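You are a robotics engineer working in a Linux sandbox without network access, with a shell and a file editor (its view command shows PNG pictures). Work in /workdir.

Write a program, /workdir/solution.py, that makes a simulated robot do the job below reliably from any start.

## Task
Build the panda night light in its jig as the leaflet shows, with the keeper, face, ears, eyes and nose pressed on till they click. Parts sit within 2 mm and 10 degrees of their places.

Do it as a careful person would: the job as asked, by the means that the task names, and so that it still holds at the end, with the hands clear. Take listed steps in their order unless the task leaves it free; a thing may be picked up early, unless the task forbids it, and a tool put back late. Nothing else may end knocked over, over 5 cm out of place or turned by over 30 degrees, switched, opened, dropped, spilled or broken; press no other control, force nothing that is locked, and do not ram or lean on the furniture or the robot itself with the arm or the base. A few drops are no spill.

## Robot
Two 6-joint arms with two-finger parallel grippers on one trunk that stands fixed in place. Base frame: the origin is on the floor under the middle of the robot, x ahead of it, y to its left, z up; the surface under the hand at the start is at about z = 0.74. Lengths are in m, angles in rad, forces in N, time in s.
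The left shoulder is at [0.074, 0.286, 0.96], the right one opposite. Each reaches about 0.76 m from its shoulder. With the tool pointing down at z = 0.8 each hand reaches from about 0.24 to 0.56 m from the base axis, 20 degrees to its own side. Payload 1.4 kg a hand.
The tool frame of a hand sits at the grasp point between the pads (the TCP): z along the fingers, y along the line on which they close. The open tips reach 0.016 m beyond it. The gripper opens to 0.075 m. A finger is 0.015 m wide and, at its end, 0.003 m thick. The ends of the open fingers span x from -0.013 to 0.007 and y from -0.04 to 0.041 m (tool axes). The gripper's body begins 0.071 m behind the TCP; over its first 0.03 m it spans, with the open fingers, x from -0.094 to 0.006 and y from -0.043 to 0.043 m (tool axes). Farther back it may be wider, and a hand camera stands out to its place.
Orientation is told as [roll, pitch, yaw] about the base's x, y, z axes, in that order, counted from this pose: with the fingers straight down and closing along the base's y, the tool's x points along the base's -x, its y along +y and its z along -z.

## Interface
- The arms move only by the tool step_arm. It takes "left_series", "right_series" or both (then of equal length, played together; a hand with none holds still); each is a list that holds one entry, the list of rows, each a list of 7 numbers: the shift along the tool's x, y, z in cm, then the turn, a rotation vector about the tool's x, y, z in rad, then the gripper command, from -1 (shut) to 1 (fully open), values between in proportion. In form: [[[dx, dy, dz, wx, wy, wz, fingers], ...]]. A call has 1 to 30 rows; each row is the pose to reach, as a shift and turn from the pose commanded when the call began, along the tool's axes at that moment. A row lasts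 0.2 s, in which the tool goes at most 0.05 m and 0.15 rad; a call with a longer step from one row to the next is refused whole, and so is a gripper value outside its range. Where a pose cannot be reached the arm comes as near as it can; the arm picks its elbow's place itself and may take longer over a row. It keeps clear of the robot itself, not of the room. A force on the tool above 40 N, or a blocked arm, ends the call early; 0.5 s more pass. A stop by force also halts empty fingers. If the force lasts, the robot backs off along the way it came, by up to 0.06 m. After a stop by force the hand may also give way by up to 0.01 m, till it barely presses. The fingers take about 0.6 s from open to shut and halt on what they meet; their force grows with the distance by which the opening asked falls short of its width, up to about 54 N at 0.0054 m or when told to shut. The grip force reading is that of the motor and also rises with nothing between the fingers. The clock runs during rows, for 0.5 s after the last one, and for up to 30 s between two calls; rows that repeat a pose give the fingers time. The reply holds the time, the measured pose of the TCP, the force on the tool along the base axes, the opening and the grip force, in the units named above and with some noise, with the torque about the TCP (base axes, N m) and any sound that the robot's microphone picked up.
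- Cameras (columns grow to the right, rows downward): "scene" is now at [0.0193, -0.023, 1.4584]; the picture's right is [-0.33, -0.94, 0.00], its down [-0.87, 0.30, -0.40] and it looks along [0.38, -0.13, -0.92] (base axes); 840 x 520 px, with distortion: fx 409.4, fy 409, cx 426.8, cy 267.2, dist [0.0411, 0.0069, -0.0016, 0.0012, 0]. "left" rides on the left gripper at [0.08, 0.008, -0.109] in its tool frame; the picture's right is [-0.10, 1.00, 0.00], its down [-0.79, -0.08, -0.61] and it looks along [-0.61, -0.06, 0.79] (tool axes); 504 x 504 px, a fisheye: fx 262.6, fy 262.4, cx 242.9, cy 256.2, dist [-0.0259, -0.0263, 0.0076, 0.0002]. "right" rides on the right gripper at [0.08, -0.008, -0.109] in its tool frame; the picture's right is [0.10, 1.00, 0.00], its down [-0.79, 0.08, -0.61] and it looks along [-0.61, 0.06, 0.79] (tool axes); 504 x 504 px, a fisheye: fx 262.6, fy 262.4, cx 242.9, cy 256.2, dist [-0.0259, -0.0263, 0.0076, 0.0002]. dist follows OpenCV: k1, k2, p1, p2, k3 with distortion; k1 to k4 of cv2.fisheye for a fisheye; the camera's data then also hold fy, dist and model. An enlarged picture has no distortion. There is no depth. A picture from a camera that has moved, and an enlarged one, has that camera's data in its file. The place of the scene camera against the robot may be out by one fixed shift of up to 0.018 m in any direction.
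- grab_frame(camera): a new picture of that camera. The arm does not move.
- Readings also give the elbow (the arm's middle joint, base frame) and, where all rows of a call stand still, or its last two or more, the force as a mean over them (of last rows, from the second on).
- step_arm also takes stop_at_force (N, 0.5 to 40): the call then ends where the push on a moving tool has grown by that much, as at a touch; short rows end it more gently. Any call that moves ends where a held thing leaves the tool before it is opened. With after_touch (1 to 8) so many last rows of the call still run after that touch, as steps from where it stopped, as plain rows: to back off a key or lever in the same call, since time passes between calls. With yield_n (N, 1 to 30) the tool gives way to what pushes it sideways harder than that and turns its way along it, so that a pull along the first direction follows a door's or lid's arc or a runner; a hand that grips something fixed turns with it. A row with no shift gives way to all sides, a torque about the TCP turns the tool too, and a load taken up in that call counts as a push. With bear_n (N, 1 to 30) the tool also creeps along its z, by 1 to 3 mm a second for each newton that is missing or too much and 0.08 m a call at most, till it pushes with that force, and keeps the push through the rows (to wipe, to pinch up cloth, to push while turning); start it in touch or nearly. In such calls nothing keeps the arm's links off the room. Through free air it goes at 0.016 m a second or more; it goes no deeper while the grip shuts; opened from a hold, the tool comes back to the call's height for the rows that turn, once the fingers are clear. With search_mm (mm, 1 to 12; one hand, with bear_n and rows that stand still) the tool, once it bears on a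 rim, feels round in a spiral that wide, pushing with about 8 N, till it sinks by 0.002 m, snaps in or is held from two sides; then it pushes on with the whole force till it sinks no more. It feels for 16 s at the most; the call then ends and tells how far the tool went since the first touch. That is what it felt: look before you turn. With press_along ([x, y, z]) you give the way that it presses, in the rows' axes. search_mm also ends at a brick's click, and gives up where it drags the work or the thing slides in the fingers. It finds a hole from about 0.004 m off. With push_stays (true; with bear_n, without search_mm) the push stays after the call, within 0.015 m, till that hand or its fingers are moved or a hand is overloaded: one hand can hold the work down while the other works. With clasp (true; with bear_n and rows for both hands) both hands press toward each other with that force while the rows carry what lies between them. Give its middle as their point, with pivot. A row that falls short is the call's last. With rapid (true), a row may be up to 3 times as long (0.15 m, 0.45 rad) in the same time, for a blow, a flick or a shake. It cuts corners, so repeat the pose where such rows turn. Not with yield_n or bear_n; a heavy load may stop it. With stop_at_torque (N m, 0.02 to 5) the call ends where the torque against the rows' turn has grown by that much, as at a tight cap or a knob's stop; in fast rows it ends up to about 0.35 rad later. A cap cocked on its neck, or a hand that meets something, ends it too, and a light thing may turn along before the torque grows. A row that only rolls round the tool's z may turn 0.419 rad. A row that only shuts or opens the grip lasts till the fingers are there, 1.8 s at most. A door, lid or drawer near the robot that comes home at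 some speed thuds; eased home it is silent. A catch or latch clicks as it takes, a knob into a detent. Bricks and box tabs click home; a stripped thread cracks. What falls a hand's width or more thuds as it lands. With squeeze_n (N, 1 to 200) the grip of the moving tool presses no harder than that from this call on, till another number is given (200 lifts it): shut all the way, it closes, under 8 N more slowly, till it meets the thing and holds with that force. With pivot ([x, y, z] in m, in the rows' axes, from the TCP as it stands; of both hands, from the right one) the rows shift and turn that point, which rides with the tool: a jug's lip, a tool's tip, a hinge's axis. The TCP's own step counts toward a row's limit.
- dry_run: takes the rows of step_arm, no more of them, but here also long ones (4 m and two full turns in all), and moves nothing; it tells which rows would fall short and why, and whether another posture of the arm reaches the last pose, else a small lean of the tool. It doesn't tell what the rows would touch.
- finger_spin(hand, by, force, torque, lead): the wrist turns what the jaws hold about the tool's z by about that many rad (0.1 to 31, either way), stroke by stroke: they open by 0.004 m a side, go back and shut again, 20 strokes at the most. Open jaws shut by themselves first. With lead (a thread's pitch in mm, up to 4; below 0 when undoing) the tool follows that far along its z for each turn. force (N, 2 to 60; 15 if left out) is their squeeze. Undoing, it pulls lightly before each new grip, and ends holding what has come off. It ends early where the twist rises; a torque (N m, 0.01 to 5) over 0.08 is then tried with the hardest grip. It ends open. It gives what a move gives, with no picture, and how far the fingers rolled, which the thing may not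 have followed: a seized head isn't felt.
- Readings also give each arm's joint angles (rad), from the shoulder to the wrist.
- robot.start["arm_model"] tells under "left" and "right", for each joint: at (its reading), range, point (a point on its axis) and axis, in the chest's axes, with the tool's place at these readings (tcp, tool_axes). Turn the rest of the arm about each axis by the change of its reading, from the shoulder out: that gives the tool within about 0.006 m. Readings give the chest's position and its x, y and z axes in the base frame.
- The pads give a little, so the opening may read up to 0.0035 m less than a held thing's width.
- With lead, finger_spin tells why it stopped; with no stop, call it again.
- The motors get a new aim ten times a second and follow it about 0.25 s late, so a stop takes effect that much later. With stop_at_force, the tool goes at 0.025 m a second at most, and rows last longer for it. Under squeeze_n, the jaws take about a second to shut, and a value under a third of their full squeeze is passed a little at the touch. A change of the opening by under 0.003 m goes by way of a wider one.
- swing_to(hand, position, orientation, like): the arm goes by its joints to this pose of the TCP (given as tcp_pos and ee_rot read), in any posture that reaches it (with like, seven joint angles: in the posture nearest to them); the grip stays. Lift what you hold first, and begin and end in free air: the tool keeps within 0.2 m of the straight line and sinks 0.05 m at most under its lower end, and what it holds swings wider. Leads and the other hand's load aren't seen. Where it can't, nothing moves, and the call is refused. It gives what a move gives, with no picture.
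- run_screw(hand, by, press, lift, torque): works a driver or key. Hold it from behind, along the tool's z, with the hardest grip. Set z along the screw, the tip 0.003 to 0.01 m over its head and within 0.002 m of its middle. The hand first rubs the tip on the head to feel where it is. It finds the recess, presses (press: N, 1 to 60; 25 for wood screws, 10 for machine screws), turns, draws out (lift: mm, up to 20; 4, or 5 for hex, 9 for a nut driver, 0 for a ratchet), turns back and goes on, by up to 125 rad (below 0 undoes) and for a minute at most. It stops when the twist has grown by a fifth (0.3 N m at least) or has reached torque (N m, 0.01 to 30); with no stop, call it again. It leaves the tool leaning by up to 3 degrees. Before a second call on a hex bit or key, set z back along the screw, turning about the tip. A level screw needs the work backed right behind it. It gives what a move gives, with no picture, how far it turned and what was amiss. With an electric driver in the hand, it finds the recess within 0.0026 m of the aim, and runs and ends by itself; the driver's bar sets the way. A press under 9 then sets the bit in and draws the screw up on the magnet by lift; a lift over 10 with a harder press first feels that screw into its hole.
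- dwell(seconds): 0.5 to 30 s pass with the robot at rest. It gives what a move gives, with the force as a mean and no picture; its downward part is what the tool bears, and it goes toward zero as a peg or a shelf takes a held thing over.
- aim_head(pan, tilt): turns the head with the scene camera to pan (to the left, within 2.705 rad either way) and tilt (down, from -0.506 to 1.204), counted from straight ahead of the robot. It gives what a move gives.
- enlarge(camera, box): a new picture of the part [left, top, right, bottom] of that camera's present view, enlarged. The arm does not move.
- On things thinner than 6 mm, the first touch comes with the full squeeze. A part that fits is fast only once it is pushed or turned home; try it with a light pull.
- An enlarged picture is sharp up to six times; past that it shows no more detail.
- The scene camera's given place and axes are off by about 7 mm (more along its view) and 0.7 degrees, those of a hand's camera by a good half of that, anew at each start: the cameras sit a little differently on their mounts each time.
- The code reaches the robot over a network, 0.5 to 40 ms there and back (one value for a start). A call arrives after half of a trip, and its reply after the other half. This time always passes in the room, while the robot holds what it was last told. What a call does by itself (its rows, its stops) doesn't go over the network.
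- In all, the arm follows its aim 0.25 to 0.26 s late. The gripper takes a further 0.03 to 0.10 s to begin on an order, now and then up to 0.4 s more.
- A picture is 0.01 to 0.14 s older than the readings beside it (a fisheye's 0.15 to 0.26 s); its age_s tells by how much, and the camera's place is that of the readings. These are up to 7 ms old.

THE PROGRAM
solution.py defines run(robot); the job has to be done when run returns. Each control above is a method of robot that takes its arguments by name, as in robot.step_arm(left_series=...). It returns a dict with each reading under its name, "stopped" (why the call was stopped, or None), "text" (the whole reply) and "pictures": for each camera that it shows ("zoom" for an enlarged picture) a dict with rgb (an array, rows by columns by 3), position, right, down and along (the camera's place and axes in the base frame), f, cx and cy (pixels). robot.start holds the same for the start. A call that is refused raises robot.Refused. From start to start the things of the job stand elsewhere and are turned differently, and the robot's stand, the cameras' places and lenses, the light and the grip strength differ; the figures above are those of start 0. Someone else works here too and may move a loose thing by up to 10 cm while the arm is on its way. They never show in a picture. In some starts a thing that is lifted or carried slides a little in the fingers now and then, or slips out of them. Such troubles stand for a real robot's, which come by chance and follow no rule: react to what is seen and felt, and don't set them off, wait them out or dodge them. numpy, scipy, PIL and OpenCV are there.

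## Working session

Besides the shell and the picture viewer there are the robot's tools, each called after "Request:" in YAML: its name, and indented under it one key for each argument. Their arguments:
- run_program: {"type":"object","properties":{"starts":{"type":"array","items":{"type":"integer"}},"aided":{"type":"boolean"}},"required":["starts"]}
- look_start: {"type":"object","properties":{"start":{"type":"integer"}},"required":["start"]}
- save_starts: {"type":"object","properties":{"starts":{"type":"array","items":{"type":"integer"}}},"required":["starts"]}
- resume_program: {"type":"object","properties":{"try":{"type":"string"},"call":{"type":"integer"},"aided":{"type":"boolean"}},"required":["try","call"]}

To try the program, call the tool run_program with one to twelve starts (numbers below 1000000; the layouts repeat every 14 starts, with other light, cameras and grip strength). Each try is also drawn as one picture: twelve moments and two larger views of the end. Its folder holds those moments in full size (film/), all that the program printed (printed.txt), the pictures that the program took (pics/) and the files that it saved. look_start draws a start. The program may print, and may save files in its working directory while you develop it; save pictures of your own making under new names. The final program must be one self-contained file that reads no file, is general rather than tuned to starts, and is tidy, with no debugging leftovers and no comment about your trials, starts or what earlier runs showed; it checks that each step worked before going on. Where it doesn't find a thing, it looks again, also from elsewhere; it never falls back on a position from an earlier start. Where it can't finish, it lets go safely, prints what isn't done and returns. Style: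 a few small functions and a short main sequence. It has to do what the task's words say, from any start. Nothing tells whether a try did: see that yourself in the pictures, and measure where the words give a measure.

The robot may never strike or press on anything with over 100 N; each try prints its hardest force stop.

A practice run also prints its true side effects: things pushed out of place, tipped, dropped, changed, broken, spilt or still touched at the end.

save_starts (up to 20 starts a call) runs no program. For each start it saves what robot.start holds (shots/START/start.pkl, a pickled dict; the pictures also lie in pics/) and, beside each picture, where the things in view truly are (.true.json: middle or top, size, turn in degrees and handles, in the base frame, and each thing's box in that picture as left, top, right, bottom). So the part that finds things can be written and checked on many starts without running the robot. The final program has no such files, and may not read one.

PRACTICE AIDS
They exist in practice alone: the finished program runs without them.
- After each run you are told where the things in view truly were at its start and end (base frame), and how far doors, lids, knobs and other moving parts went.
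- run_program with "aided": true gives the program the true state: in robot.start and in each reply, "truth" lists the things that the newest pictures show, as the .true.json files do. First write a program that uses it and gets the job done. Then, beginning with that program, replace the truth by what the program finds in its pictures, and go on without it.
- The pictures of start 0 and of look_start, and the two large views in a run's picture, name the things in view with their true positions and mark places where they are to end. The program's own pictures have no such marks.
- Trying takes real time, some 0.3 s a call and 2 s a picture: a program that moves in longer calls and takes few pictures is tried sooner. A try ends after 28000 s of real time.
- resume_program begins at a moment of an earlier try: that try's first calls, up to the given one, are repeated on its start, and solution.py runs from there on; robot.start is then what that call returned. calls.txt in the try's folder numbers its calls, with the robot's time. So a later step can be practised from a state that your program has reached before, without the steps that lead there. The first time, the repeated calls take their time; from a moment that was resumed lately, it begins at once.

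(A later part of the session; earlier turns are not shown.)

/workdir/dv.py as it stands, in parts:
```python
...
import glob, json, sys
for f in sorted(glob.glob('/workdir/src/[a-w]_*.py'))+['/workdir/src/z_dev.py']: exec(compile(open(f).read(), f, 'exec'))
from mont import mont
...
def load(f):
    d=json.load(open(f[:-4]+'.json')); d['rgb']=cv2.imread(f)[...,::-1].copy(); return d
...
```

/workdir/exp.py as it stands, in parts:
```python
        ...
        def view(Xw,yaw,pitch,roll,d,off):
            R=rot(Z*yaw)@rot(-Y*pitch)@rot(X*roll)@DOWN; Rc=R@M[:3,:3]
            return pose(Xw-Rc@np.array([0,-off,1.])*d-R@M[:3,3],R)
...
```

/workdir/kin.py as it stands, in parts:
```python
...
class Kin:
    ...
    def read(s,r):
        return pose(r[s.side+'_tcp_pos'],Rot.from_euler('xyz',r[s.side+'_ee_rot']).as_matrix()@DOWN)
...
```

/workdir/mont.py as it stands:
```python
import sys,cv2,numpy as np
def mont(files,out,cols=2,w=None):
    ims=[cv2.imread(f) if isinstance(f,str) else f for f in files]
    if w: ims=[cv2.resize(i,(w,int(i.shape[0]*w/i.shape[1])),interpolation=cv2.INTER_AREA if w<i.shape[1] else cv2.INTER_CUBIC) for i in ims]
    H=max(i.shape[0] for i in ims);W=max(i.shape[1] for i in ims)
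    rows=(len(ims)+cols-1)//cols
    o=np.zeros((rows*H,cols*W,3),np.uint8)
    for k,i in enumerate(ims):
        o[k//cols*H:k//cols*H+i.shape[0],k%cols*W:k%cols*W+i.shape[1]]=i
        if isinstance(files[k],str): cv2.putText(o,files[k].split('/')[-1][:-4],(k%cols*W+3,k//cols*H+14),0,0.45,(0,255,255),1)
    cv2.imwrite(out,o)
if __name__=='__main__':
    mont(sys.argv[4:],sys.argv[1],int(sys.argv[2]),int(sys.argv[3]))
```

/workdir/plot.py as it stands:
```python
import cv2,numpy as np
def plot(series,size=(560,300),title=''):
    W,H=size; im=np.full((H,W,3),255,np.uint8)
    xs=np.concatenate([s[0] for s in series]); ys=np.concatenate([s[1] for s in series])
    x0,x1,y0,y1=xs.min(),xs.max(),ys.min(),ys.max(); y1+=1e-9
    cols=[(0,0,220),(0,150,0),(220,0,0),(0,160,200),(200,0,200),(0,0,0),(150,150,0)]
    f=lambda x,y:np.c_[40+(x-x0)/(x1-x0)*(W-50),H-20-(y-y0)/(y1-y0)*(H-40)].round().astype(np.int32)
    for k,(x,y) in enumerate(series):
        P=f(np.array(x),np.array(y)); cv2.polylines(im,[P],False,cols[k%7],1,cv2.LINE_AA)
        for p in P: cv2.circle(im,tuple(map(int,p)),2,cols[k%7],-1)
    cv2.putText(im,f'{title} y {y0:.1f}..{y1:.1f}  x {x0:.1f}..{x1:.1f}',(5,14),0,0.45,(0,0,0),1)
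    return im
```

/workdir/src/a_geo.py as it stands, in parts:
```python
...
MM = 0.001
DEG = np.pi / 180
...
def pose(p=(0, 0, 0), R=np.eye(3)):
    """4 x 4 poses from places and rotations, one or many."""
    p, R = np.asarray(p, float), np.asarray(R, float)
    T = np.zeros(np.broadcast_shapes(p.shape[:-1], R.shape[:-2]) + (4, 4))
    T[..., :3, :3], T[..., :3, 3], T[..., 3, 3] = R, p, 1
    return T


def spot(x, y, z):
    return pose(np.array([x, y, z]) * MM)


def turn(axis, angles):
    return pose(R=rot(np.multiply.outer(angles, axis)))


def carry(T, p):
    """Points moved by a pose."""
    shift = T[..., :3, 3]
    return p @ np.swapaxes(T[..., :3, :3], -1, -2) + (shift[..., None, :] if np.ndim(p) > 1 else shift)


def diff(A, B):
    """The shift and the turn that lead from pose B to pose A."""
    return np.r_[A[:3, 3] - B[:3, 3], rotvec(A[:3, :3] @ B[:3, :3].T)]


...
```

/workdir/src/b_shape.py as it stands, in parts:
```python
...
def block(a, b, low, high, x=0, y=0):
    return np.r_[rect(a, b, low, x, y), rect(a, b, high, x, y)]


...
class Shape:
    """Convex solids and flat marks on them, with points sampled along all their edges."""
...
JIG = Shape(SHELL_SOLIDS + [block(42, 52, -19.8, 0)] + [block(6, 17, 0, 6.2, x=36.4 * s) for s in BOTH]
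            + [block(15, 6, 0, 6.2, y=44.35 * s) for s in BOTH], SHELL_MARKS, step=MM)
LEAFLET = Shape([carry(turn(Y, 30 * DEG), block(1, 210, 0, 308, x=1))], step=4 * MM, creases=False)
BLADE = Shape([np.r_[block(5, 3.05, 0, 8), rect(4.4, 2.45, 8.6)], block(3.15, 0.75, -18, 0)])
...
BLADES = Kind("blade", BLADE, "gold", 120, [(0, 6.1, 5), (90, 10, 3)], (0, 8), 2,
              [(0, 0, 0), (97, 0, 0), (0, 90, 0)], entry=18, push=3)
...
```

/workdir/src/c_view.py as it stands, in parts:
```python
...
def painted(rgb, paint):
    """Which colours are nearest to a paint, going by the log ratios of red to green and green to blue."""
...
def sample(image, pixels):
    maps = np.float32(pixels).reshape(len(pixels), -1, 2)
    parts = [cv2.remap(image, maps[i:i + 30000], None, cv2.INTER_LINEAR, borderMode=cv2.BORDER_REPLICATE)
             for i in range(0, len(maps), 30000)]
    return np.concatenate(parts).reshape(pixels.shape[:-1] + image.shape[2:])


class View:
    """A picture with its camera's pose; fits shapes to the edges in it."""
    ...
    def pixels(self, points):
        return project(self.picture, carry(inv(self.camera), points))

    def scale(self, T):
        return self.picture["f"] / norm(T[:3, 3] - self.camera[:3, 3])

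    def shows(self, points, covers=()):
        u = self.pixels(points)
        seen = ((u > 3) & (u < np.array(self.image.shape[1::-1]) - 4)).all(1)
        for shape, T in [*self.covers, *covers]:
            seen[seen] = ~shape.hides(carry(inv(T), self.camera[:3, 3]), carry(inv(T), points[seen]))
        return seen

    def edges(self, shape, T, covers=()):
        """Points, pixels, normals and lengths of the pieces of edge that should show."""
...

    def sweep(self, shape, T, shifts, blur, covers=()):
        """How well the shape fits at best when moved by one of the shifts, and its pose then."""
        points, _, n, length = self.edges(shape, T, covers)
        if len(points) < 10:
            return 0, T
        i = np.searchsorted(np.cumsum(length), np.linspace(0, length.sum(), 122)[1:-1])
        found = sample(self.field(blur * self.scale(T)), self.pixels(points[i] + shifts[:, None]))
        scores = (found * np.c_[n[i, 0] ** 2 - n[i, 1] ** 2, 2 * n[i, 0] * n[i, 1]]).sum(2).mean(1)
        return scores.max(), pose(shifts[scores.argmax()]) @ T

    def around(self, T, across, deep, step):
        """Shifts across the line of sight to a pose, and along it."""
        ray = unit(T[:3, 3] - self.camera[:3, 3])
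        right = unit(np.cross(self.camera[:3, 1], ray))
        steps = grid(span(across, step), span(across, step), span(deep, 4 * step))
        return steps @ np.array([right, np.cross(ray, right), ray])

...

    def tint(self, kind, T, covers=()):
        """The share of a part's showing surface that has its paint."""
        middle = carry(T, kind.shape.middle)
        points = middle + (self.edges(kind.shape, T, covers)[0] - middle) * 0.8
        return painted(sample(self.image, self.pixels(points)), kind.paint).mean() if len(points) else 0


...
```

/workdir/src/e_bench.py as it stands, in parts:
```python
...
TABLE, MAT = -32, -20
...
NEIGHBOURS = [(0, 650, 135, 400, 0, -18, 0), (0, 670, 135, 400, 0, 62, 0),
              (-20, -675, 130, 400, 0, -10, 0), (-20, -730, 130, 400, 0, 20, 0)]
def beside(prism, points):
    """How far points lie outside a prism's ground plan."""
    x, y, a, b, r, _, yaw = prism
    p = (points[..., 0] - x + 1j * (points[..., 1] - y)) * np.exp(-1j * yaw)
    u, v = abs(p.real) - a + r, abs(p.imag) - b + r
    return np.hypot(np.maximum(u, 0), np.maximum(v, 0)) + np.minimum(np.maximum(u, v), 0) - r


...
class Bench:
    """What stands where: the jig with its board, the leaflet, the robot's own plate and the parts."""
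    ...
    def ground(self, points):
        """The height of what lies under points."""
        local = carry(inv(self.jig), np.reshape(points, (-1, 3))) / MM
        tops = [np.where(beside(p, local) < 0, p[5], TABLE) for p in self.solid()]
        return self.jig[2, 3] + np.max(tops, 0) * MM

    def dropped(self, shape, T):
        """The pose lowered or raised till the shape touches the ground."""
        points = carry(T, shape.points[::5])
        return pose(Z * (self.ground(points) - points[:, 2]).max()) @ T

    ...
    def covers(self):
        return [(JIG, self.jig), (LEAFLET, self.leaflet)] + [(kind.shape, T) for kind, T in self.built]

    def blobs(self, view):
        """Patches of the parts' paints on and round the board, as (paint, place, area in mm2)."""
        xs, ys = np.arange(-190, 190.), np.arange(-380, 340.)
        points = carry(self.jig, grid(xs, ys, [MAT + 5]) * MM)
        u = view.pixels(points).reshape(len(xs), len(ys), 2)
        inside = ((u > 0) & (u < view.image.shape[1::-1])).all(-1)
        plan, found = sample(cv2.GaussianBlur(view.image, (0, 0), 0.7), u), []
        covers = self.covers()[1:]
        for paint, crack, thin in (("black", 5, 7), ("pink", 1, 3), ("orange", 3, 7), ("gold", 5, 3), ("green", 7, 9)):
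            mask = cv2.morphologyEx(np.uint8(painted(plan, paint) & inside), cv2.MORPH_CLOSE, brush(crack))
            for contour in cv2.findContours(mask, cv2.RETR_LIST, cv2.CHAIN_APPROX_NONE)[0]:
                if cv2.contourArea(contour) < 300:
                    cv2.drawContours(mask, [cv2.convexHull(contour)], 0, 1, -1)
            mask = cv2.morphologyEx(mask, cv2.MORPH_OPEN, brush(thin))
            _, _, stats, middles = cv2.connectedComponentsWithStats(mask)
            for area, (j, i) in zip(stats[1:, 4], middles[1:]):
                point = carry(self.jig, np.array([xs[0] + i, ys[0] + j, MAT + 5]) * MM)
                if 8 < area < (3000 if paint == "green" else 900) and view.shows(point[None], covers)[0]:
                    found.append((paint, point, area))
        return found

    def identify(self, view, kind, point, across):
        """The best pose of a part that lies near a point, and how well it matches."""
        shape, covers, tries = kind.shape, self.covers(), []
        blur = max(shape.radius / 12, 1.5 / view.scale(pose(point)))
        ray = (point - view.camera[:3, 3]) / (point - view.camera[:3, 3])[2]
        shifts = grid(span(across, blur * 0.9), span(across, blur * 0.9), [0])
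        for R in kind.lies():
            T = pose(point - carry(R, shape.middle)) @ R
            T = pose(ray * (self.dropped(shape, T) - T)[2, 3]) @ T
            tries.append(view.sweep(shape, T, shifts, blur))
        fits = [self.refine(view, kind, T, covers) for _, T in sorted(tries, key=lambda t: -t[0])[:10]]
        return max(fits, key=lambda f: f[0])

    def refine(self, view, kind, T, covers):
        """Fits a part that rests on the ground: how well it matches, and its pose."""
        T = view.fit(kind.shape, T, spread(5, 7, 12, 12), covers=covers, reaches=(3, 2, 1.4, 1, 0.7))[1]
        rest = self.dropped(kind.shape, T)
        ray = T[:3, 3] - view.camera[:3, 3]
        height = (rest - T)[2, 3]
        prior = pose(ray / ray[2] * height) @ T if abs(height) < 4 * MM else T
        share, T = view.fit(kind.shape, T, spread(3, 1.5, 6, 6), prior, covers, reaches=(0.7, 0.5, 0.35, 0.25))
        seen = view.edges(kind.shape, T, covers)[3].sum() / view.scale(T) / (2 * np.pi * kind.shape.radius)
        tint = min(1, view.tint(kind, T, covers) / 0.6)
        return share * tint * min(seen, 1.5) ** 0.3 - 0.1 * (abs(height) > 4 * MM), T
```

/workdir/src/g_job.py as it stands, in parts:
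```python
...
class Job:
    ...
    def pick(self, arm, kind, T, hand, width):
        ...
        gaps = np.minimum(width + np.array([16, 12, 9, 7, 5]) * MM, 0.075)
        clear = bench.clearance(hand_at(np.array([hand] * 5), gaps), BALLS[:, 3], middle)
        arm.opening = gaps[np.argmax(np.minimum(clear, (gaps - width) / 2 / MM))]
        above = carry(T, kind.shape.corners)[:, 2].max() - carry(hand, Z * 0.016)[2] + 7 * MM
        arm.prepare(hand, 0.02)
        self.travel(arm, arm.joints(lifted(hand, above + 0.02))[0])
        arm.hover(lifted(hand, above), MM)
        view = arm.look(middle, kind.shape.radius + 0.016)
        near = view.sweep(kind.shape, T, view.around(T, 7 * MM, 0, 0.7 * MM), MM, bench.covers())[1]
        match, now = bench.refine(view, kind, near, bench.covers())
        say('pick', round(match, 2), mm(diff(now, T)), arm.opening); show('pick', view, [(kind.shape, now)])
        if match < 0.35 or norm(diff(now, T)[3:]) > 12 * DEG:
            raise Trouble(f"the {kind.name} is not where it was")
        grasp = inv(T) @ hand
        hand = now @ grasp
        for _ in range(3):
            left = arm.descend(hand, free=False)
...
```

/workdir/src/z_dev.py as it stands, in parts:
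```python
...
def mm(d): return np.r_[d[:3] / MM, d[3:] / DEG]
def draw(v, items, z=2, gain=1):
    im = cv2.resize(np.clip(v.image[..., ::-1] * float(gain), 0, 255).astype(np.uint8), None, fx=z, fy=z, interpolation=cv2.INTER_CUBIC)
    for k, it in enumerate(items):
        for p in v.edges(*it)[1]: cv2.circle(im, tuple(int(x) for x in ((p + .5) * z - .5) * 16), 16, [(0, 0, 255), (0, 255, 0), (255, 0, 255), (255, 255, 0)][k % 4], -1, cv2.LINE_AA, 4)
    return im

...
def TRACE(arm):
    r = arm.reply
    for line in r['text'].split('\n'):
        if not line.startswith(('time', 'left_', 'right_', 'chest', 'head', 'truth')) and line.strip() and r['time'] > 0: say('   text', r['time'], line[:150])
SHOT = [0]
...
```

```bash
cd /workdir; for s in 5 8 9; do echo == $s; grep -v '^  File\|^    ' runs/015_start$s/log.txt | cut -c1-200 | head -60; done; ls runs/015_start5; python3 mont.py m.png 3 500 runs/015_start{5,8,9}/v*inspect.jpg
```

```text
== 5
jig 0.7342228132140922 [440.46 -49.45 779.81  -0.31  -0.27  -0.59]
face? [ -45. -306.  -15.] 0.24202773291194588
face? [ -39.71 -303.24  -15.  ] 0.328375281522478
face? [ -27.  -316.5  -15. ] 0.22801960666578255
face? [   6.5  -131.21  -15.  ] 1.0537730920284452
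face? [ -33.4 -313.4  -15. ] 0.23443168994713498
face? [ -28.5 -303.6  -15. ] 0.32854702614585996
face? [ -49.53 -313.    -15.  ] 0.27629705806856825
   text 30.1 left joints allow a turn about the tool's z of: [1.396, -2.618]
fingers 0.6170784782164318 [ 3.03  1.37 -5.23]
cal left 0.68 [  1.81 -21.87  -1.26   0.24  -5.11  -0.92]
   text 38.0 left joints allow a turn about the tool's z of: [4.014, -0.175]
cal left 0.61 [-2.42  0.2   2.96 -1.36 -0.33  0.18]
   text 46.4 left joints allow a turn about the tool's z of: [0.698, -3.491]
   text 48.5 left joints allow a turn about the tool's z of: [0.175, -4.014]
cal left 0.6 [ 1.02  0.04  0.26 -0.11 -0.13 -0.15]
   text 55.3 left joints allow a turn about the tool's z of: [2.793, -1.396]
cal left 0.6 [ 0.49 -0.99  0.6  -0.09 -0.34  0.31]
   text 59.4 left joints allow a turn about the tool's z of: [4.014, -0.175]
cal left 0.61 [-1.14  1.02  0.42  0.09  0.31  0.2 ]
[-15.55 -12.13   7.52  77.53 -51.79  15.56  23.94   9.43  -0.18   0.52  -0.63  -0.08   0.3   -7.74   0.89] (np.float64(-371.38524784935447), np.float64(67.43526203418111), 100, 440, 0, np.float64(97.0
   text 66.1 left joints allow a turn about the tool's z of: [0.873, -2.094]
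   text 71.7 right joints allow a turn about the tool's z of: [0.524, -3.665]
fingers 0.6207179932902068 [-2.54 -2.5   2.94]
cal right 0.68 [ -5.41 -15.66  -8.87  -1.     1.26  -2.76]
   text 80.3 right joints allow a turn about the tool's z of: [3.491, -0.698]
   text 81.0 right joints allow a turn about the tool's z of: [3.491, -0.698]
cal right 0.69 [-1.59  0.32  0.68 -0.61  0.82 -0.24]
   text 86.8 right joints allow a turn about the tool's z of: [1.92, -2.269]
cal right 0.62 [ 1.15  3.02 -0.48 -0.13 -0.3  -0.34]
   text 93.6 right joints allow a turn about the tool's z of: [1.047, -0.175]
cal right 0.69 [-2.79  0.76  0.56  0.58  0.38  0.85]
   text 97.5 right joints allow a turn about the tool's z of: [1.047, -0.175]
cal right 0.62 [-0.43 -0.23  0.27  0.28  0.27 -0.39]
[ -4.83 -10.11  17.7  -58.34  -2.03 -56.67  -4.79   8.63   9.04   0.88  -0.44   0.49  -4.5    1.62  -0.73] (np.float64(-380.38910500109677), np.float64(58.03357363175444), 100, 440, 0, np.float64(97.1
   text 103.6 right joints allow a turn about the tool's z of: [2.094, -0.873]
face? [ -39.3 -324.7  -15. ] 0.2506502556894318
face? [ -30.33 -321.42  -15.  ] 0.23479560860907986
face? [ -34.28 -303.32  -15.  ] 0.34496851526380784
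face? [   6.5  -131.21  -15.  ] 1.0475159331831214
face? [ -49.6  -313.67  -15.  ] 0.23127914438786717
face? [ -32.78 -312.7   -15.  ] 0.29180411659401556
   text 122.9 left joints allow a turn about the tool's z of: [0.349, -3.84]
inspect left blade 0.0 [ 25.1  142.34   4.47 -43.66  78.48  83.05]
   text 133.9 left joints allow a turn about the tool's z of: [3.491, -0.698]
   text 135.6 left joints allow a turn about the tool's z of: [3.84, -0.349]
inspect left blade 0.13 [   0.25  137.      4.44  105.52  -11.54 -119.44]
   text 142.4 left joints allow a turn about the tool's z of: [3.316, -0.873]
inspect left blade 0.03 [ -0.2   91.95  -0.36  96.94 -28.2   32.88]
   text 153.2 left joints allow a turn about the tool's z of: [0.349, -3.665]
inspect left blade 0.14 [ 16.64 111.69  16.73   2.1   22.84 -21.52]
   text 163.2 left joints allow a turn about the tool's z of: [0.873, -2.094]
   text 163.9 right hand out of reach, approached as far as the arm can: row 1 (row 1: joint 4 at its end (1 is at the shoulder); short by 0.007 m and 0.0 rad)
   text 163.9 right joints allow a turn about the tool's z of: [1.396, -0.175]
inspect right blade 0.83 [  26.47 -321.33  -26.04  -84.27   40.48   35.35]
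TROUBLE no way to take the blade
Traceback (most recent call last):
<run_path>.Trouble: no way to take the blade
== 8
jig 0.7145004266075233 [403.79 -43.35 769.43   0.37  -0.52  -0.35]
face? [ -60.37 -302.88  -15.  ] 0.15185832483421607
face? [-76.  55. -15.] 0.7184777254691314
   text 18.8 left joints allow a turn about the tool's z of: [0.873, -3.316]
fingers 0.6448660931449146 [4.39 2.75 0.63]
cal left 0.65 [-30.02  -2.59   1.66   0.05   6.78   3.61]
   text 26.8 left joints allow a turn about the tool's z of: [3.316, -0.873]
cal left 0.68 [ 0.59  2.94  2.97  0.23 -0.08  0.17]
   text 32.4 left joints allow a turn about the tool's z of: [2.094, -1.92]
cal left 0.62 [ 2.5  -0.6   1.31  0.34 -0.13  0.21]
   text 38.0 left joints allow a turn about the tool's z of: [0.349, -0.698]
cal left 0.61 [-2.56 -1.22  0.74  0.4  -0.04 -0.45]
   text 45.2 left joints allow a turn about the tool's z of: [1.222, -0.524]
   text 47.1 left joints allow a turn about the tool's z of: [0.873, -0.175]
cal left 0.65 [ 1.89  1.17  0.67 -0.36  0.06  0.48]
[ 17.95  -8.95   8.21 -64.86  58.07 -59.21   7.07   7.59  -0.88   2.58  -0.68   0.13  -5.71   0.35   3.04] (np.float64(-329.17252260601794), np.float64(41.91727733332892), 100, 440, 0, np.float64(97.5
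   text 53.6 left joints allow a turn about the tool's z of: [0.873, -2.094]
   text 59.0 right joints allow a turn about the tool's z of: [1.396, -2.793]
fingers 0.6632599067778872 [ 1.44 -3.89  0.88]
cal right 0.75 [-21.07   2.18   4.84   2.52  -0.71   0.66]
   text 66.7 right joints allow a turn about the tool's z of: [3.665, -0.349]
cal right 0.63 [ 0.81  1.4   0.9   1.11 -0.37 -0.16]
   text 75.0 right joints allow a turn about the tool's z of: [0.524, -3.665]
   text 76.7 right joints allow a turn about the tool's z of: [0.175, -4.014]
cal right 0.68 [-3.71 -1.15 -0.35  0.22  0.34  0.2 ]
   text 83.0 right joints allow a turn about the tool's z of: [2.618, -1.571]
cal right 0.68 [ 1.4  -0.71  1.69 -0.01 -0.4  -0.22]
   text 88.8 right joints allow a turn about the tool's z of: [4.014, 0.0]
cal right 0.69 [-2.57 -0.39  0.68  0.24  0.4   0.42]
[  8.69 -14.9   27.09  27.96  38.5   15.22  32.14  13.54  -2.8    0.61   0.28   0.34  -5.97   4.43  -0.04] (np.float64(-317.8671347566287), np.float64(41.57529755644449), 100, 440, 0, np.float64(96.19
   text 95.8 right joints allow a turn about the tool's z of: [2.094, -0.873]
face? [-76.  55. -15.] 0.7133384545738468
   text 103.7 left joints allow a turn about the tool's z of: [3.491, -0.698]
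inspect left blade 0.01 [-2.7  90.36  1.85 94.35 -0.21  6.41]
   text 114.2 left joints allow a turn about the tool's z of: [0.349, -3.84]
   text 115.5 left joints allow a turn about the tool's z of: [0.175, -3.84]
inspect left blade 0.37 [16.32 96.54  4.   55.26 64.68 85.28]
   text 126.5 left joints allow a turn about the tool's z of: [3.316, -0.873]
   text 127.8 left joints allow a turn about the tool's z of: [3.316, -0.873]
inspect left blade 0.03 [ -5.24 132.66   5.44 -61.07  54.42 101.91]
   text 138.6 left joints allow a turn about the tool's z of: [0.349, -3.665]
   text 139.3 left joints allow a turn about the tool's z of: [0.349, -3.665]
inspect left blade 0.03 [  4.79 142.03   4.22 -42.33  86.45  82.66]
   text 149.1 left joints allow a turn about the tool's z of: [0.873, -2.094]
   text 154.8 right joints allow a turn about the tool's z of: [0.349, -3.84]
inspect right blade 0.34 [  56.61 -326.86  -14.17    1.14    1.24 -103.72]
   text 165.6 right joints allow a turn about the tool's z of: [3.142, -1.047]
   text 168.1 right joints allow a turn about the tool's z of: [3.665, -0.524]
inspect right blade 0.44 [  50.73 -340.12  -26.36   80.76   45.69  -58.64]
TROUBLE no way to take the blade
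Traceback (most recent call last):
<run_path>.Trouble: no way to take the blade
== 9
jig 0.7772140334428186 [342.75  -5.18 771.54  -0.05   0.42   0.17]
face? [-105.74 -159.    -15.  ] 1.017444207773921
   text 16.4 left joints allow a turn about the tool's z of: [0.349, -3.84]
fingers 0.6322849413511958 [-3.46 -3.01  5.65]
cal left 0.63 [-11.47  10.14  -0.98   1.81   2.19  -1.13]
   text 25.6 left joints allow a turn about the tool's z of: [3.491, -0.698]
   text 27.6 left joints allow a turn about the tool's z of: [3.84, -0.175]
cal left 0.65 [ 3.92  3.66  2.3   0.43 -0.09 -0.01]
   text 34.0 left joints allow a turn about the tool's z of: [2.094, -2.094]
cal left 0.63 [1.41 0.29 0.23 0.2  0.23 0.37]
   text 37.7 left joints allow a turn about the tool's z of: [1.222, -2.967]
cal left 0.59 [ 0.94  0.77 -0.39  0.12 -0.07  0.24]
   text 43.6 left joints allow a turn about the tool's z of: [3.491, -0.698]
cal left 0.61 [ 0.49 -1.57  0.3  -0.22  0.22  0.16]
[  1.09  -1.9    5.99 -60.9   -4.88  17.16  -3.28   0.78   1.23   1.46   0.08  -0.71  -0.03   1.49  -0.65] (np.float64(-281.3391548065426), np.float64(-5.077236326478953), 100, 440, 0, np.float64(98.8
   text 49.4 left joints allow a turn about the tool's z of: [0.873, -2.094]
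   text 54.7 right joints allow a turn about the tool's z of: [0.175, -3.84]
fingers 0.6719903950645771 [-0.79  2.73 -2.81]
cal right 0.64 [-8.79 13.82  2.8   2.14 -1.18  0.26]
   text 63.7 right joints allow a turn about the tool's z of: [3.491, -0.698]
   text 65.6 right joints allow a turn about the tool's z of: [3.84, -0.349]
cal right 0.58 [ 1.47  2.36  0.75  0.29 -1.18 -0.02]
   text 72.1 right joints allow a turn about the tool's z of: [2.094, -2.094]
cal right 0.61 [-0.92  1.8   1.42 -0.14 -0.02 -0.17]
   text 75.8 right joints allow a turn about the tool's z of: [2.967, -1.222]
cal right 0.61 [ 0.87  0.14 -0.22  0.21 -0.04  0.03]
   text 81.1 right joints allow a turn about the tool's z of: [3.84, -0.349]
cal right 0.65 [-0.8   0.08  1.79 -0.28  0.58  0.33]
[ 5.97  0.36 16.31 29.8   1.57 12.52 20.18 -3.58  0.02  0.69 -0.2  -0.   -2.74 -2.16  0.95] (np.float64(-272.0417553512554), np.float64(-7.135550253296639), 100, 440, 0, np.float64(96.00752332801376),
   text 88.1 right joints allow a turn about the tool's z of: [2.269, -1.047]
face? [-110.5 -205.5  -15. ] 1.0144621664848008
   text 96.1 left joints allow a turn about the tool's z of: [0.349, -3.84]
inspect left blade 0.12 [ 16.77 110.91  16.44   0.56  23.93 -22.31]
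   text 106.2 left joints allow a turn about the tool's z of: [3.491, -0.698]
   text 108.1 left joints allow a turn about the tool's z of: [4.014, -0.175]
inspect left blade 0.04 [ 15.31  90.64   4.45  83.02  38.41 -59.  ]
   text 119.2 left joints allow a turn about the tool's z of: [0.698, -3.491]
   text 121.1 left joints allow a turn about the tool's z of: [0.349, -3.84]
inspect left blade 0.16 [  10.57  131.94    5.      0.69 -149.97  -98.63]
   text 131.9 left joints allow a turn about the tool's z of: [3.491, -0.698]
   text 133.8 left joints allow a turn about the tool's z of: [3.84, -0.349]
inspect left blade 0.08 [   2.61  137.82    4.17  109.41   -8.43 -121.37]
   text 142.7 left joints allow a turn about the tool's z of: [0.873, -2.094]
   text 148.1 right joints allow a turn about the tool's z of: [0.175, -4.014]
inspect right blade 0.42 [  18.53 -317.37  -14.85    5.77    5.6   -88.99]
   text 158.7 right joints allow a turn about the tool's z of: [3.316, -1.047]
   text 160.6 right joints allow a turn about the tool's z of: [3.665, -0.524]
inspect right blade 0.4 [  13.95 -336.77  -31.13   62.86   71.96  -75.85]
TROUBLE no way to take the blade
Traceback (most recent call last):
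<run_path>.Trouble: no way to take the blade
calls.txt
film
film.png
log.txt
pics
printed.txt
solution.py
v001_fingers.jpg
v001_fingers.pkl
v002_fingers.jpg
v002_fingers.pkl
v003_inspect.jpg
v003_inspect.pkl
v004_inspect.jpg
v004_inspect.pkl
v005_inspect.jpg
v005_inspect.pkl
v006_inspect.jpg
v006_inspect.pkl
v007_inspect.jpg
v007_inspect.pkl
```

View /workdir/m.png

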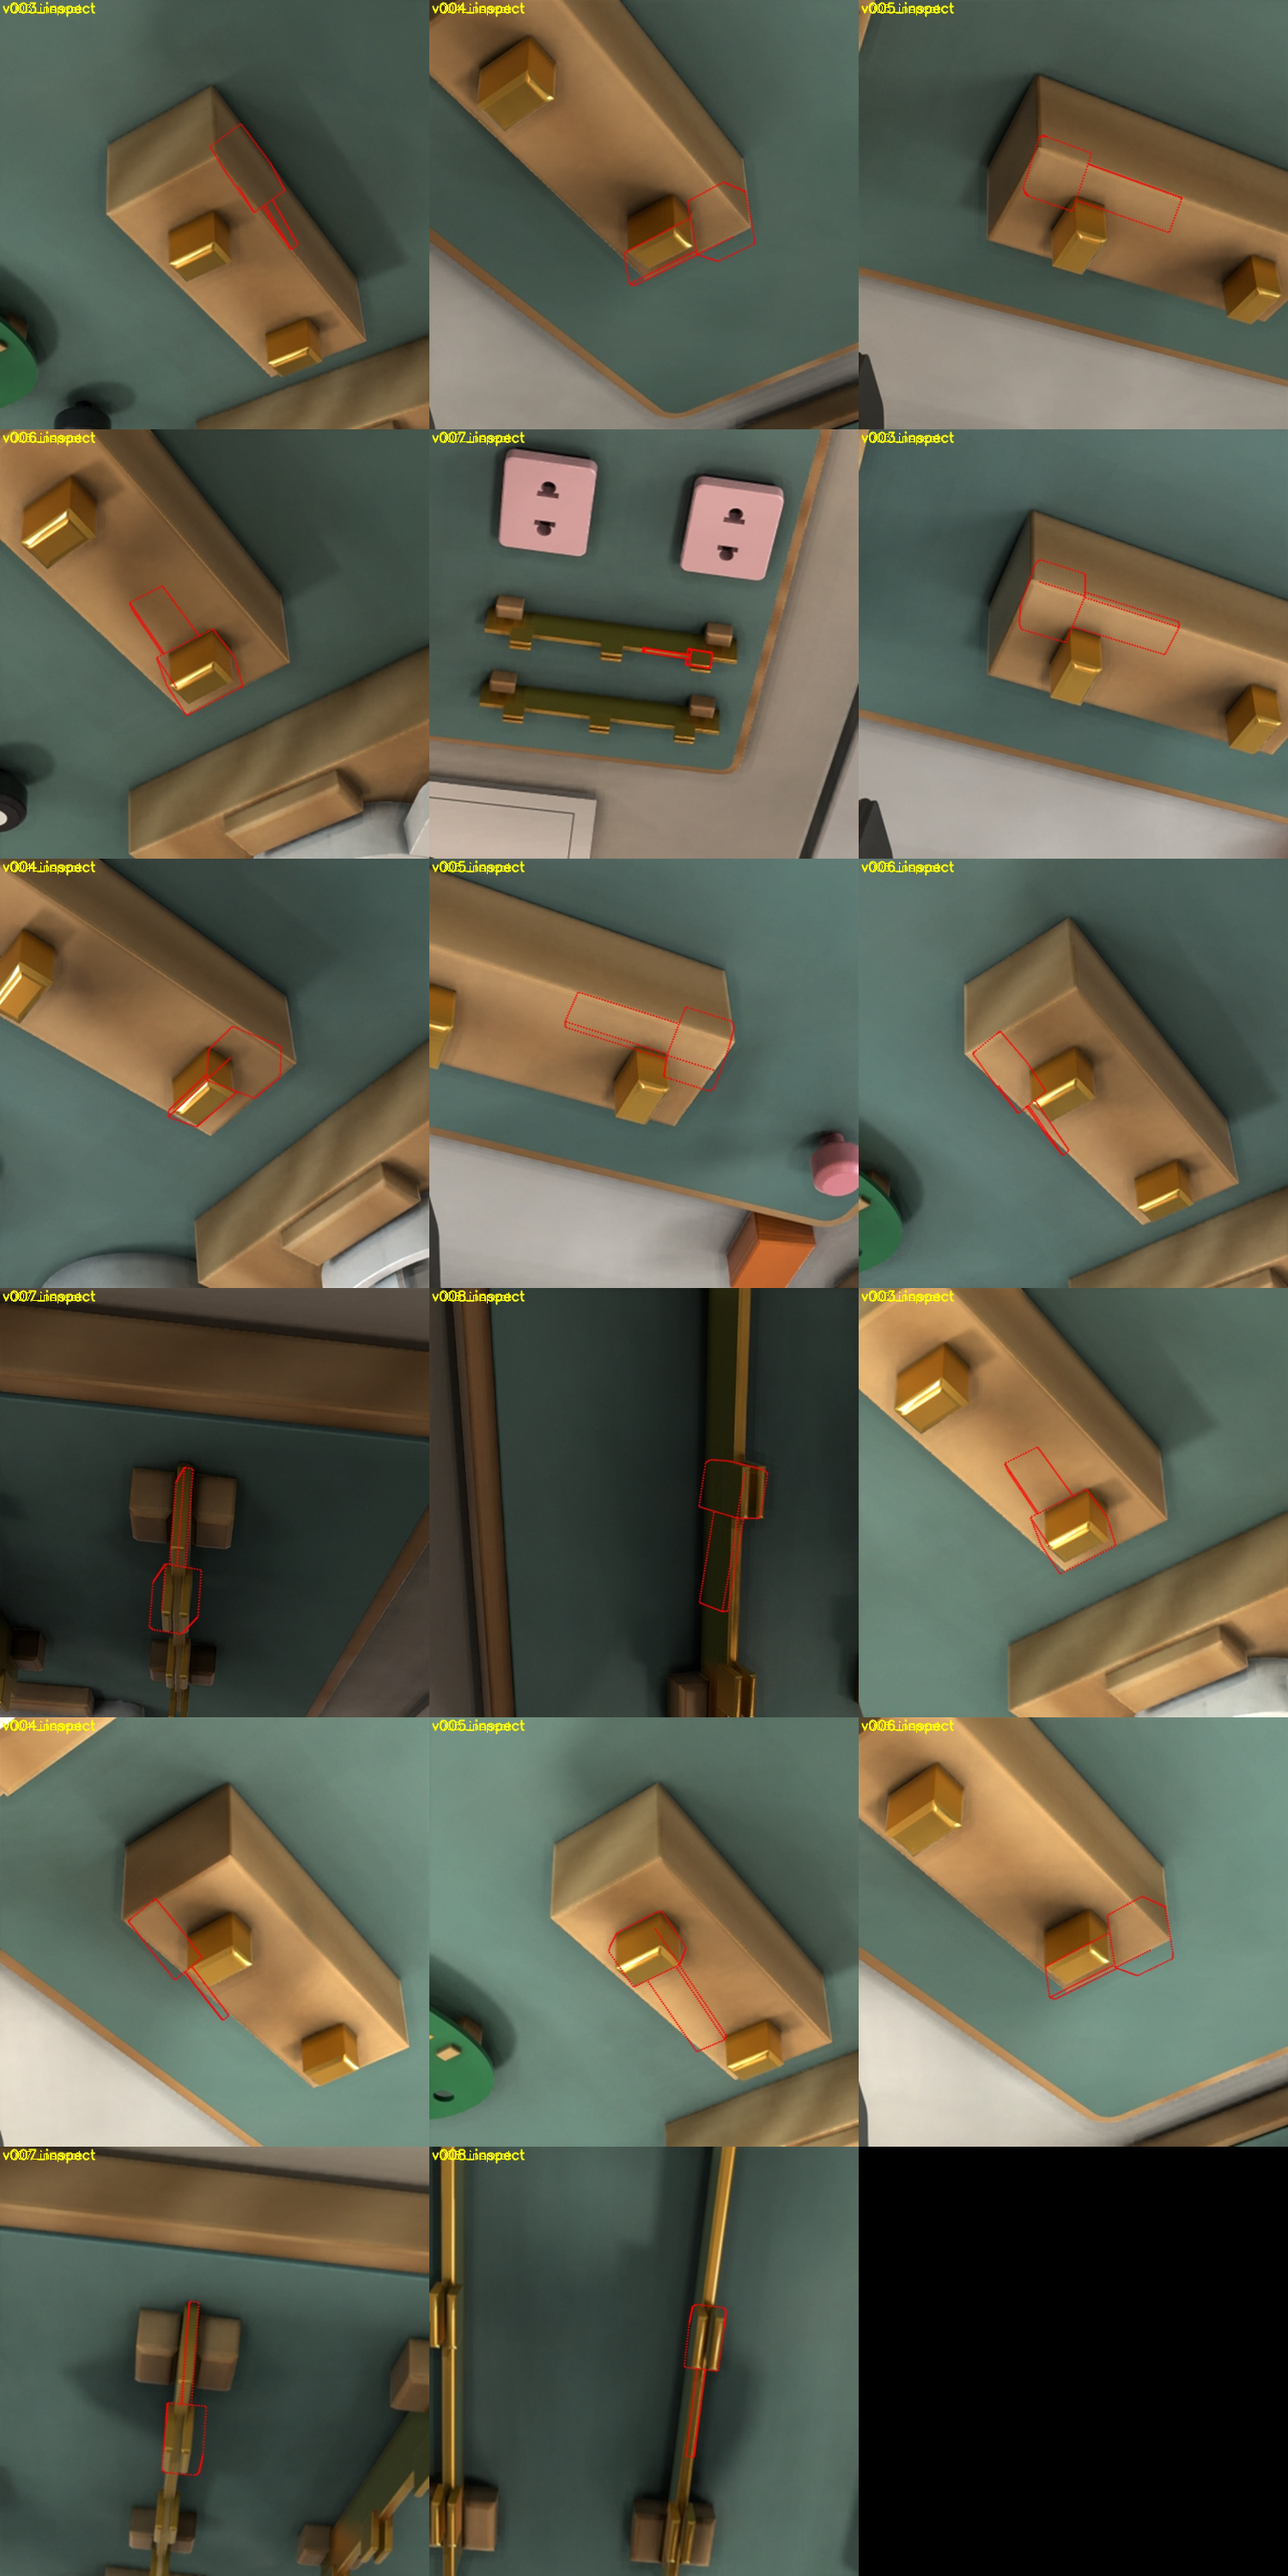

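```bash
cd /workdir && python3 - <<'E'
import re
def sub(f,a,b,n=1):
    s=open(f).read(); assert a in s,(f,a); open(f,'w').write(s.replace(a,b,n))
sub('src/b_shape.py','LEAFLET = ','HOLDERS = Shape([block(11.4, 31.5, -20, -2.4, 10, 115), block(12, 75, -20, -13, -57, -135)], step=4 * MM)\nLEAFLET = ')
sub('src/e_bench.py','''        """The pose lowered or raised till the shape touches the ground."""
        points = carry(T, shape.points[::5])
''','''        """The pose lowered or raised till the shape touches the ground; in a holder, its peg sinks in."""
        sunk = T[2, 2] > 0.95 and self.ground(T[:3, 3]) > self.jig[2, 3] + (MAT + 3) * MM
        points = carry(T, shape.points[(shape.points[:, 2] > -0.1 * MM) | (not sunk)][::5])
''')
sub('src/e_bench.py','[(JIG, self.jig), (LEAFLET, self.leaflet)] +','[(JIG, self.jig), (HOLDERS, self.jig), (LEAFLET, self.leaflet)] +')
sub('src/e_bench.py','self.covers()[1:]','self.covers()[2:]')
sub('src/e_bench.py','''                if 8 < area < (3000 if paint == "green" else 900) and view.shows(point[None], covers)[0]:''',
'''                ours = min(beside(p, np.array([xs[0] + i, ys[0] + j])) for p in NEIGHBOURS) > -8
                if ours and 8 < area < (3000 if paint == "green" else 900) and view.shows(point[None], covers)[0]:''')
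sub('src/z_dev.py',"and line.strip() and","and line.strip() and 'joints allow' not in line and")
E
cat > t9.py <<'E'
from dv import *
import pickle
for st,names in ((5,(3,4,5,6)),(8,(3,4,5,6)),(9,(3,4,5,6))):
    l=open(f'runs/015_start{st}/log.txt').readline()
    j=np.array(l[l.index('[')+1:l.index(']')].split(),float)
    jig=pose(j[:3]*MM)@turn(Z,j[5]*DEG); B=Bench(jig,jig@spot(150,0,TABLE))
    for n in names:
        pic,cam,Ts=pickle.load(open(f'runs/015_start{st}/v{n:03d}_inspect.pkl','rb'))
        v=View(pic,cam); ray=cam[:3,2]; p=cam[:3,3]+ray*(jig[2,3]+0.003-cam[2,3])/ray[2]
        t=time.time(); m,T=B.identify(v,BLADES,p,0.014)
        print(st,n,round(m,2),mm(diff(inv(jig)@T,np.eye(4))),round(time.time()-t,1))
E
python3 t9.py
```

```text
5 3 0.0 [-36.12  56.63 -10.16 -10.68  66.29  19.06] 3.0
5 4 0.0 [ 61.89 214.4  -14.53  64.04 -75.12 -40.16] 2.4
5 5 0.0 [127.2  136.66 -26.36  91.27  33.75  -4.32] 4.7
5 6 0.0 [-10.77  41.14  11.31  87.22  64.14  96.84] 2.3
8 3 0.0 [117.71 150.88 -14.     0.     0.     0.35] 0.5
8 4 0.0 [-72.89  30.79  -2.     0.     0.     0.35] 0.5
8 5 0.0 [  72.59  184.63   -3.57   -4.98   30.15 -156.81] 3.9
8 6 0.0 [-49.59  51.86  -2.     0.     0.     0.35] 0.6
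9 3 0.0 [ -36.64   46.82    6.12   -2.31 -156.3   -88.93] 2.0
9 4 0.0 [ 57.   172.97  -3.08 -20.78 -16.68  85.14] 2.7
9 5 0.0 [ -41.46   54.36    0.12   -0.9     0.74 -123.14] 4.9
9 6 0.0 [ 55.85 227.14 -18.77  45.31  93.2   43.4 ] 4.2
```

```bash
cd /workdir && sed -i "s/ray=cam\[:3,2\];/ray=cam[:3,:3]@np.array([(252-pic['cx'])\/pic['f'],(252-pic['cy'])\/pic['f'],1]);/" t9.py && python3 -c "
import pickle
pic,cam,Ts=pickle.load(open('runs/015_start5/v003_inspect.pkl','rb')); print({k:(v if k!='rgb' else v.shape) for k,v in pic.items()})" && python3 t9.py
```

```text
{'position': array([0.5094, 0.1742, 0.9066]), 'right': array([ 0.8029, -0.5888,  0.0935]), 'down': array([-0.3952, -0.4082,  0.8229]), 'along': array([-0.4465, -0.6976, -0.5604]), 'f': 1059.4, 'cx': 205.2, 'cy': 524.8, 'age_s': 0.201, 'rgb': (504, 504, 3)}
5 3 0.0 [ 25.63 141.61   1.8  -53.55  74.63  90.66] 3.6
5 4 0.13 [   0.26  137.03    4.42  105.56  -11.59 -119.41] 5.3
5 5 0.03 [ -0.18  91.92  -0.36  96.36 -28.63  33.06] 3.8
5 6 0.14 [ 16.61 111.65  16.71   2.01  22.85 -21.49] 4.3
8 3 0.01 [-2.59 90.41  1.72 93.87 -0.53  6.18] 5.3
8 4 0.0 [ 22.59 100.74   3.77  65.3   89.66 -96.81] 3.8
8 5 0.03 [ -6.61 131.59   7.08 -60.69  46.72 106.05] 4.0
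8 6 0.03 [  4.81 142.04   4.24 -42.33  86.44  82.7 ] 5.7
9 3 0.12 [ 16.73 110.84  16.33   0.95  23.94 -22.48] 6.2
9 4 0.03 [ -0.52  91.02   1.58  95.44 -20.13  21.41] 4.0
9 5 0.04 [ 21.38 151.78  14.93  32.52  -6.36 -31.55] 4.6
9 6 0.02 [ -0.75 128.88   4.75 -88.44  49.    50.4 ] 4.6
```

```bash
cd /workdir && cat > t10.py <<'E'
from dv import *
ims=[]
for f in ('015_start5/v003','015_start5/v006','015_start8/v003','015_start9/v004'):
    pic,cam,Ts=pickle.load(open(f'runs/{f}_inspect.pkl','rb'))
    im=cv2.GaussianBlur(np.float32(pic['rgb']),(0,0),1)
    o=pic['rgb'][...,::-1].copy()
    o[painted(im,'gold')]=(0,255,255); o[painted(im,'orange')]=(0,0,255)
    ims.append(o)
mont(ims,'m.png',4,300)
E
python3 t10.py
```

```text
(no output)
```

View /workdir/m.png

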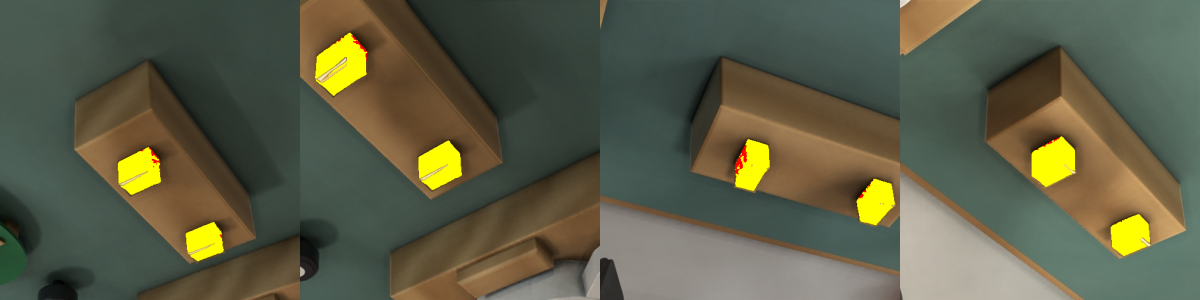

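```bash
cd /workdir && cat > ed.py <<'E'
def sub(f,a,b,n=1):
    f='/workdir/src/'+f; s=open(f).read(); assert a in s,(f,a); open(f,'w').write(s.replace(a,b,n))
E
python3 - <<'E'
from ed import sub
sub('c_view.py','def sweep(self, shape, T, shifts, blur, covers=()):','def sweep(self, shape, T, shifts, blur, covers=(), paint=None):')
sub('c_view.py','''        return scores.max(), pose(''','''        if paint:
            scores *= self.tint(paint, points[i[::4]] + shifts[:, None])
        return scores.max(), pose(''')
sub('c_view.py','''    def tint(self, kind, T, covers=()):
        """The share of a part's showing surface that has its paint."""
        middle = carry(T, kind.shape.middle)
        points = middle + (self.edges(kind.shape, T, covers)[0] - middle) * 0.8
        return painted(sample(self.image, self.pixels(points)), kind.paint).mean() if len(points) else 0
''','''    def tint(self, paint, outlines):
        """How well the picture has a paint just inside outlines, from 0 to 1."""
        if paint not in self.fields:
            self.fields[paint] = np.float32(painted(cv2.GaussianBlur(self.image, (0, 0), 0.7), paint))
        inside = 0.8 * outlines + 0.2 * outlines.mean(-2, keepdims=True)
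        return np.minimum(sample(self.fields[paint], self.pixels(inside)).mean(-1) / 0.6, 1)
''')
sub('e_bench.py','view.sweep(shape, T, shifts, blur))','view.sweep(shape, T, shifts, blur, covers[1:2], kind.paint))')
sub('e_bench.py','''        seen = view.edges(kind.shape, T, covers)[3].sum() / view.scale(T) / (2 * np.pi * kind.shape.radius)
        tint = min(1, view.tint(kind, T, covers) / 0.6)
        return share * tint * min(seen, 1.5) ** 0.3 - 0.1 * (abs(height) > 4 * MM), T''','''        if share == 0:
            return 0, T
        points, _, _, length = view.edges(kind.shape, T, covers)
        seen = length.sum() / view.scale(T) / (2 * np.pi * kind.shape.radius)
        return share * view.tint(kind.paint, points) * min(seen, 1.5) ** 0.3 - 0.1 * (abs(height) > 4 * MM), T''')
sub('g_job.py','0.7 * MM), MM, bench.covers())[1]','0.7 * MM), MM, bench.covers(), kind.paint)[1]')
E
python3 t9.py
```

```text
5 3 0.61 [  8.46 133.26  -1.23   0.89  -0.99   0.87] 6.2
5 4 0.68 [  6.39 132.53  -0.32  -4.71   2.48   1.44] 4.4
5 5 0.48 [   8.92   96.02   -1.07    7.78    3.55 -179.61] 5.4
5 6 0.53 [ 8.92 97.11 -1.37  1.95  3.49 -1.86] 4.5
8 3 0.54 [   8.37   95.04   -0.34    3.33    4.63 -175.16] 5.0
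8 4 0.57 [  10.58   98.06   -1.03    0.91   -1.67 -178.52] 4.7
8 5 0.55 [   7.41  132.5     0.25    3.78    6.27 -175.67] 4.6
8 6 0.57 [ 10.74 136.8   -1.27   0.56  -0.31   1.37] 4.6
9 3 0.51 [ 9.16 96.12 -1.41 -0.11  0.08  0.62] 5.3
9 4 0.63 [ 10.73  97.54  -2.56  -1.47  -2.55 179.27] 6.3
9 5 0.55 [ 10.89 135.92  -0.59   1.1   -0.57   1.45] 5.2
9 6 0.58 [ 11.03 135.71  -2.41   1.83  -1.09  -0.69] 4.4
```

```bash
cd /workdir && cat > t9.py <<'E'
from dv import *
import pickle
ims=[]
for st,names in ((5,(3,4,5)),(8,(3,4)),(9,(3,4,6))):
    l=open(f'runs/015_start{st}/log.txt').readline()
    j=np.array(l[l.index('[')+1:l.index(']')].split(),float)
    jig=pose(j[:3]*MM)@turn(Z,j[5]*DEG); B=Bench(jig,jig@spot(150,0,TABLE))
    for n in names:
        pic,cam,Ts=pickle.load(open(f'runs/015_start{st}/v{n:03d}_inspect.pkl','rb'))
        v=View(pic,cam)
        m,T=max((B.refine(v,BLADES,v.sweep(BLADE,T0,v.around(T0,6*MM,0,.5*MM),MM,B.covers(),'gold')[1],B.covers()) for T0 in [jig@spot(10,y,-1.4) for y in (96,134)]),key=lambda a:a[0])
        print(st,n,round(m,2),mm(diff(inv(jig)@T,np.eye(4))))
        im=draw(v,[(BLADE,T,B.covers())],4,1.3); u=((v.pixels(carry(T,Z*.004))+.5)*4).astype(int)
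        ims.append(im[max(u[1]-240,0):u[1]+240,max(u[0]-240,0):u[0]+240])
mont(ims,'m.png',4,320)
E
python3 t9.py
```

```text
5 3 0.61 [ 7.82 95.02 -1.21  0.21  1.72 -2.25]
5 4 0.64 [  6.3  132.38  -0.19  -4.98   2.8    1.41]
5 5 0.55 [  8.71 133.93  -0.34   4.29  -4.85   0.19]
8 3 0.5 [  8.68 133.27  -0.65   4.5   -5.14   0.96]
8 4 0.55 [10.52 98.26 -0.61 -1.75  0.73  0.27]
9 3 0.55 [  9.49 134.    -1.28   0.05  -0.67   0.79]
9 4 0.62 [10.73 97.55 -2.58  1.57 -0.89 -0.66]
9 6 0.58 [ 11.03 135.71  -2.41   1.83  -1.09  -0.7 ]
```

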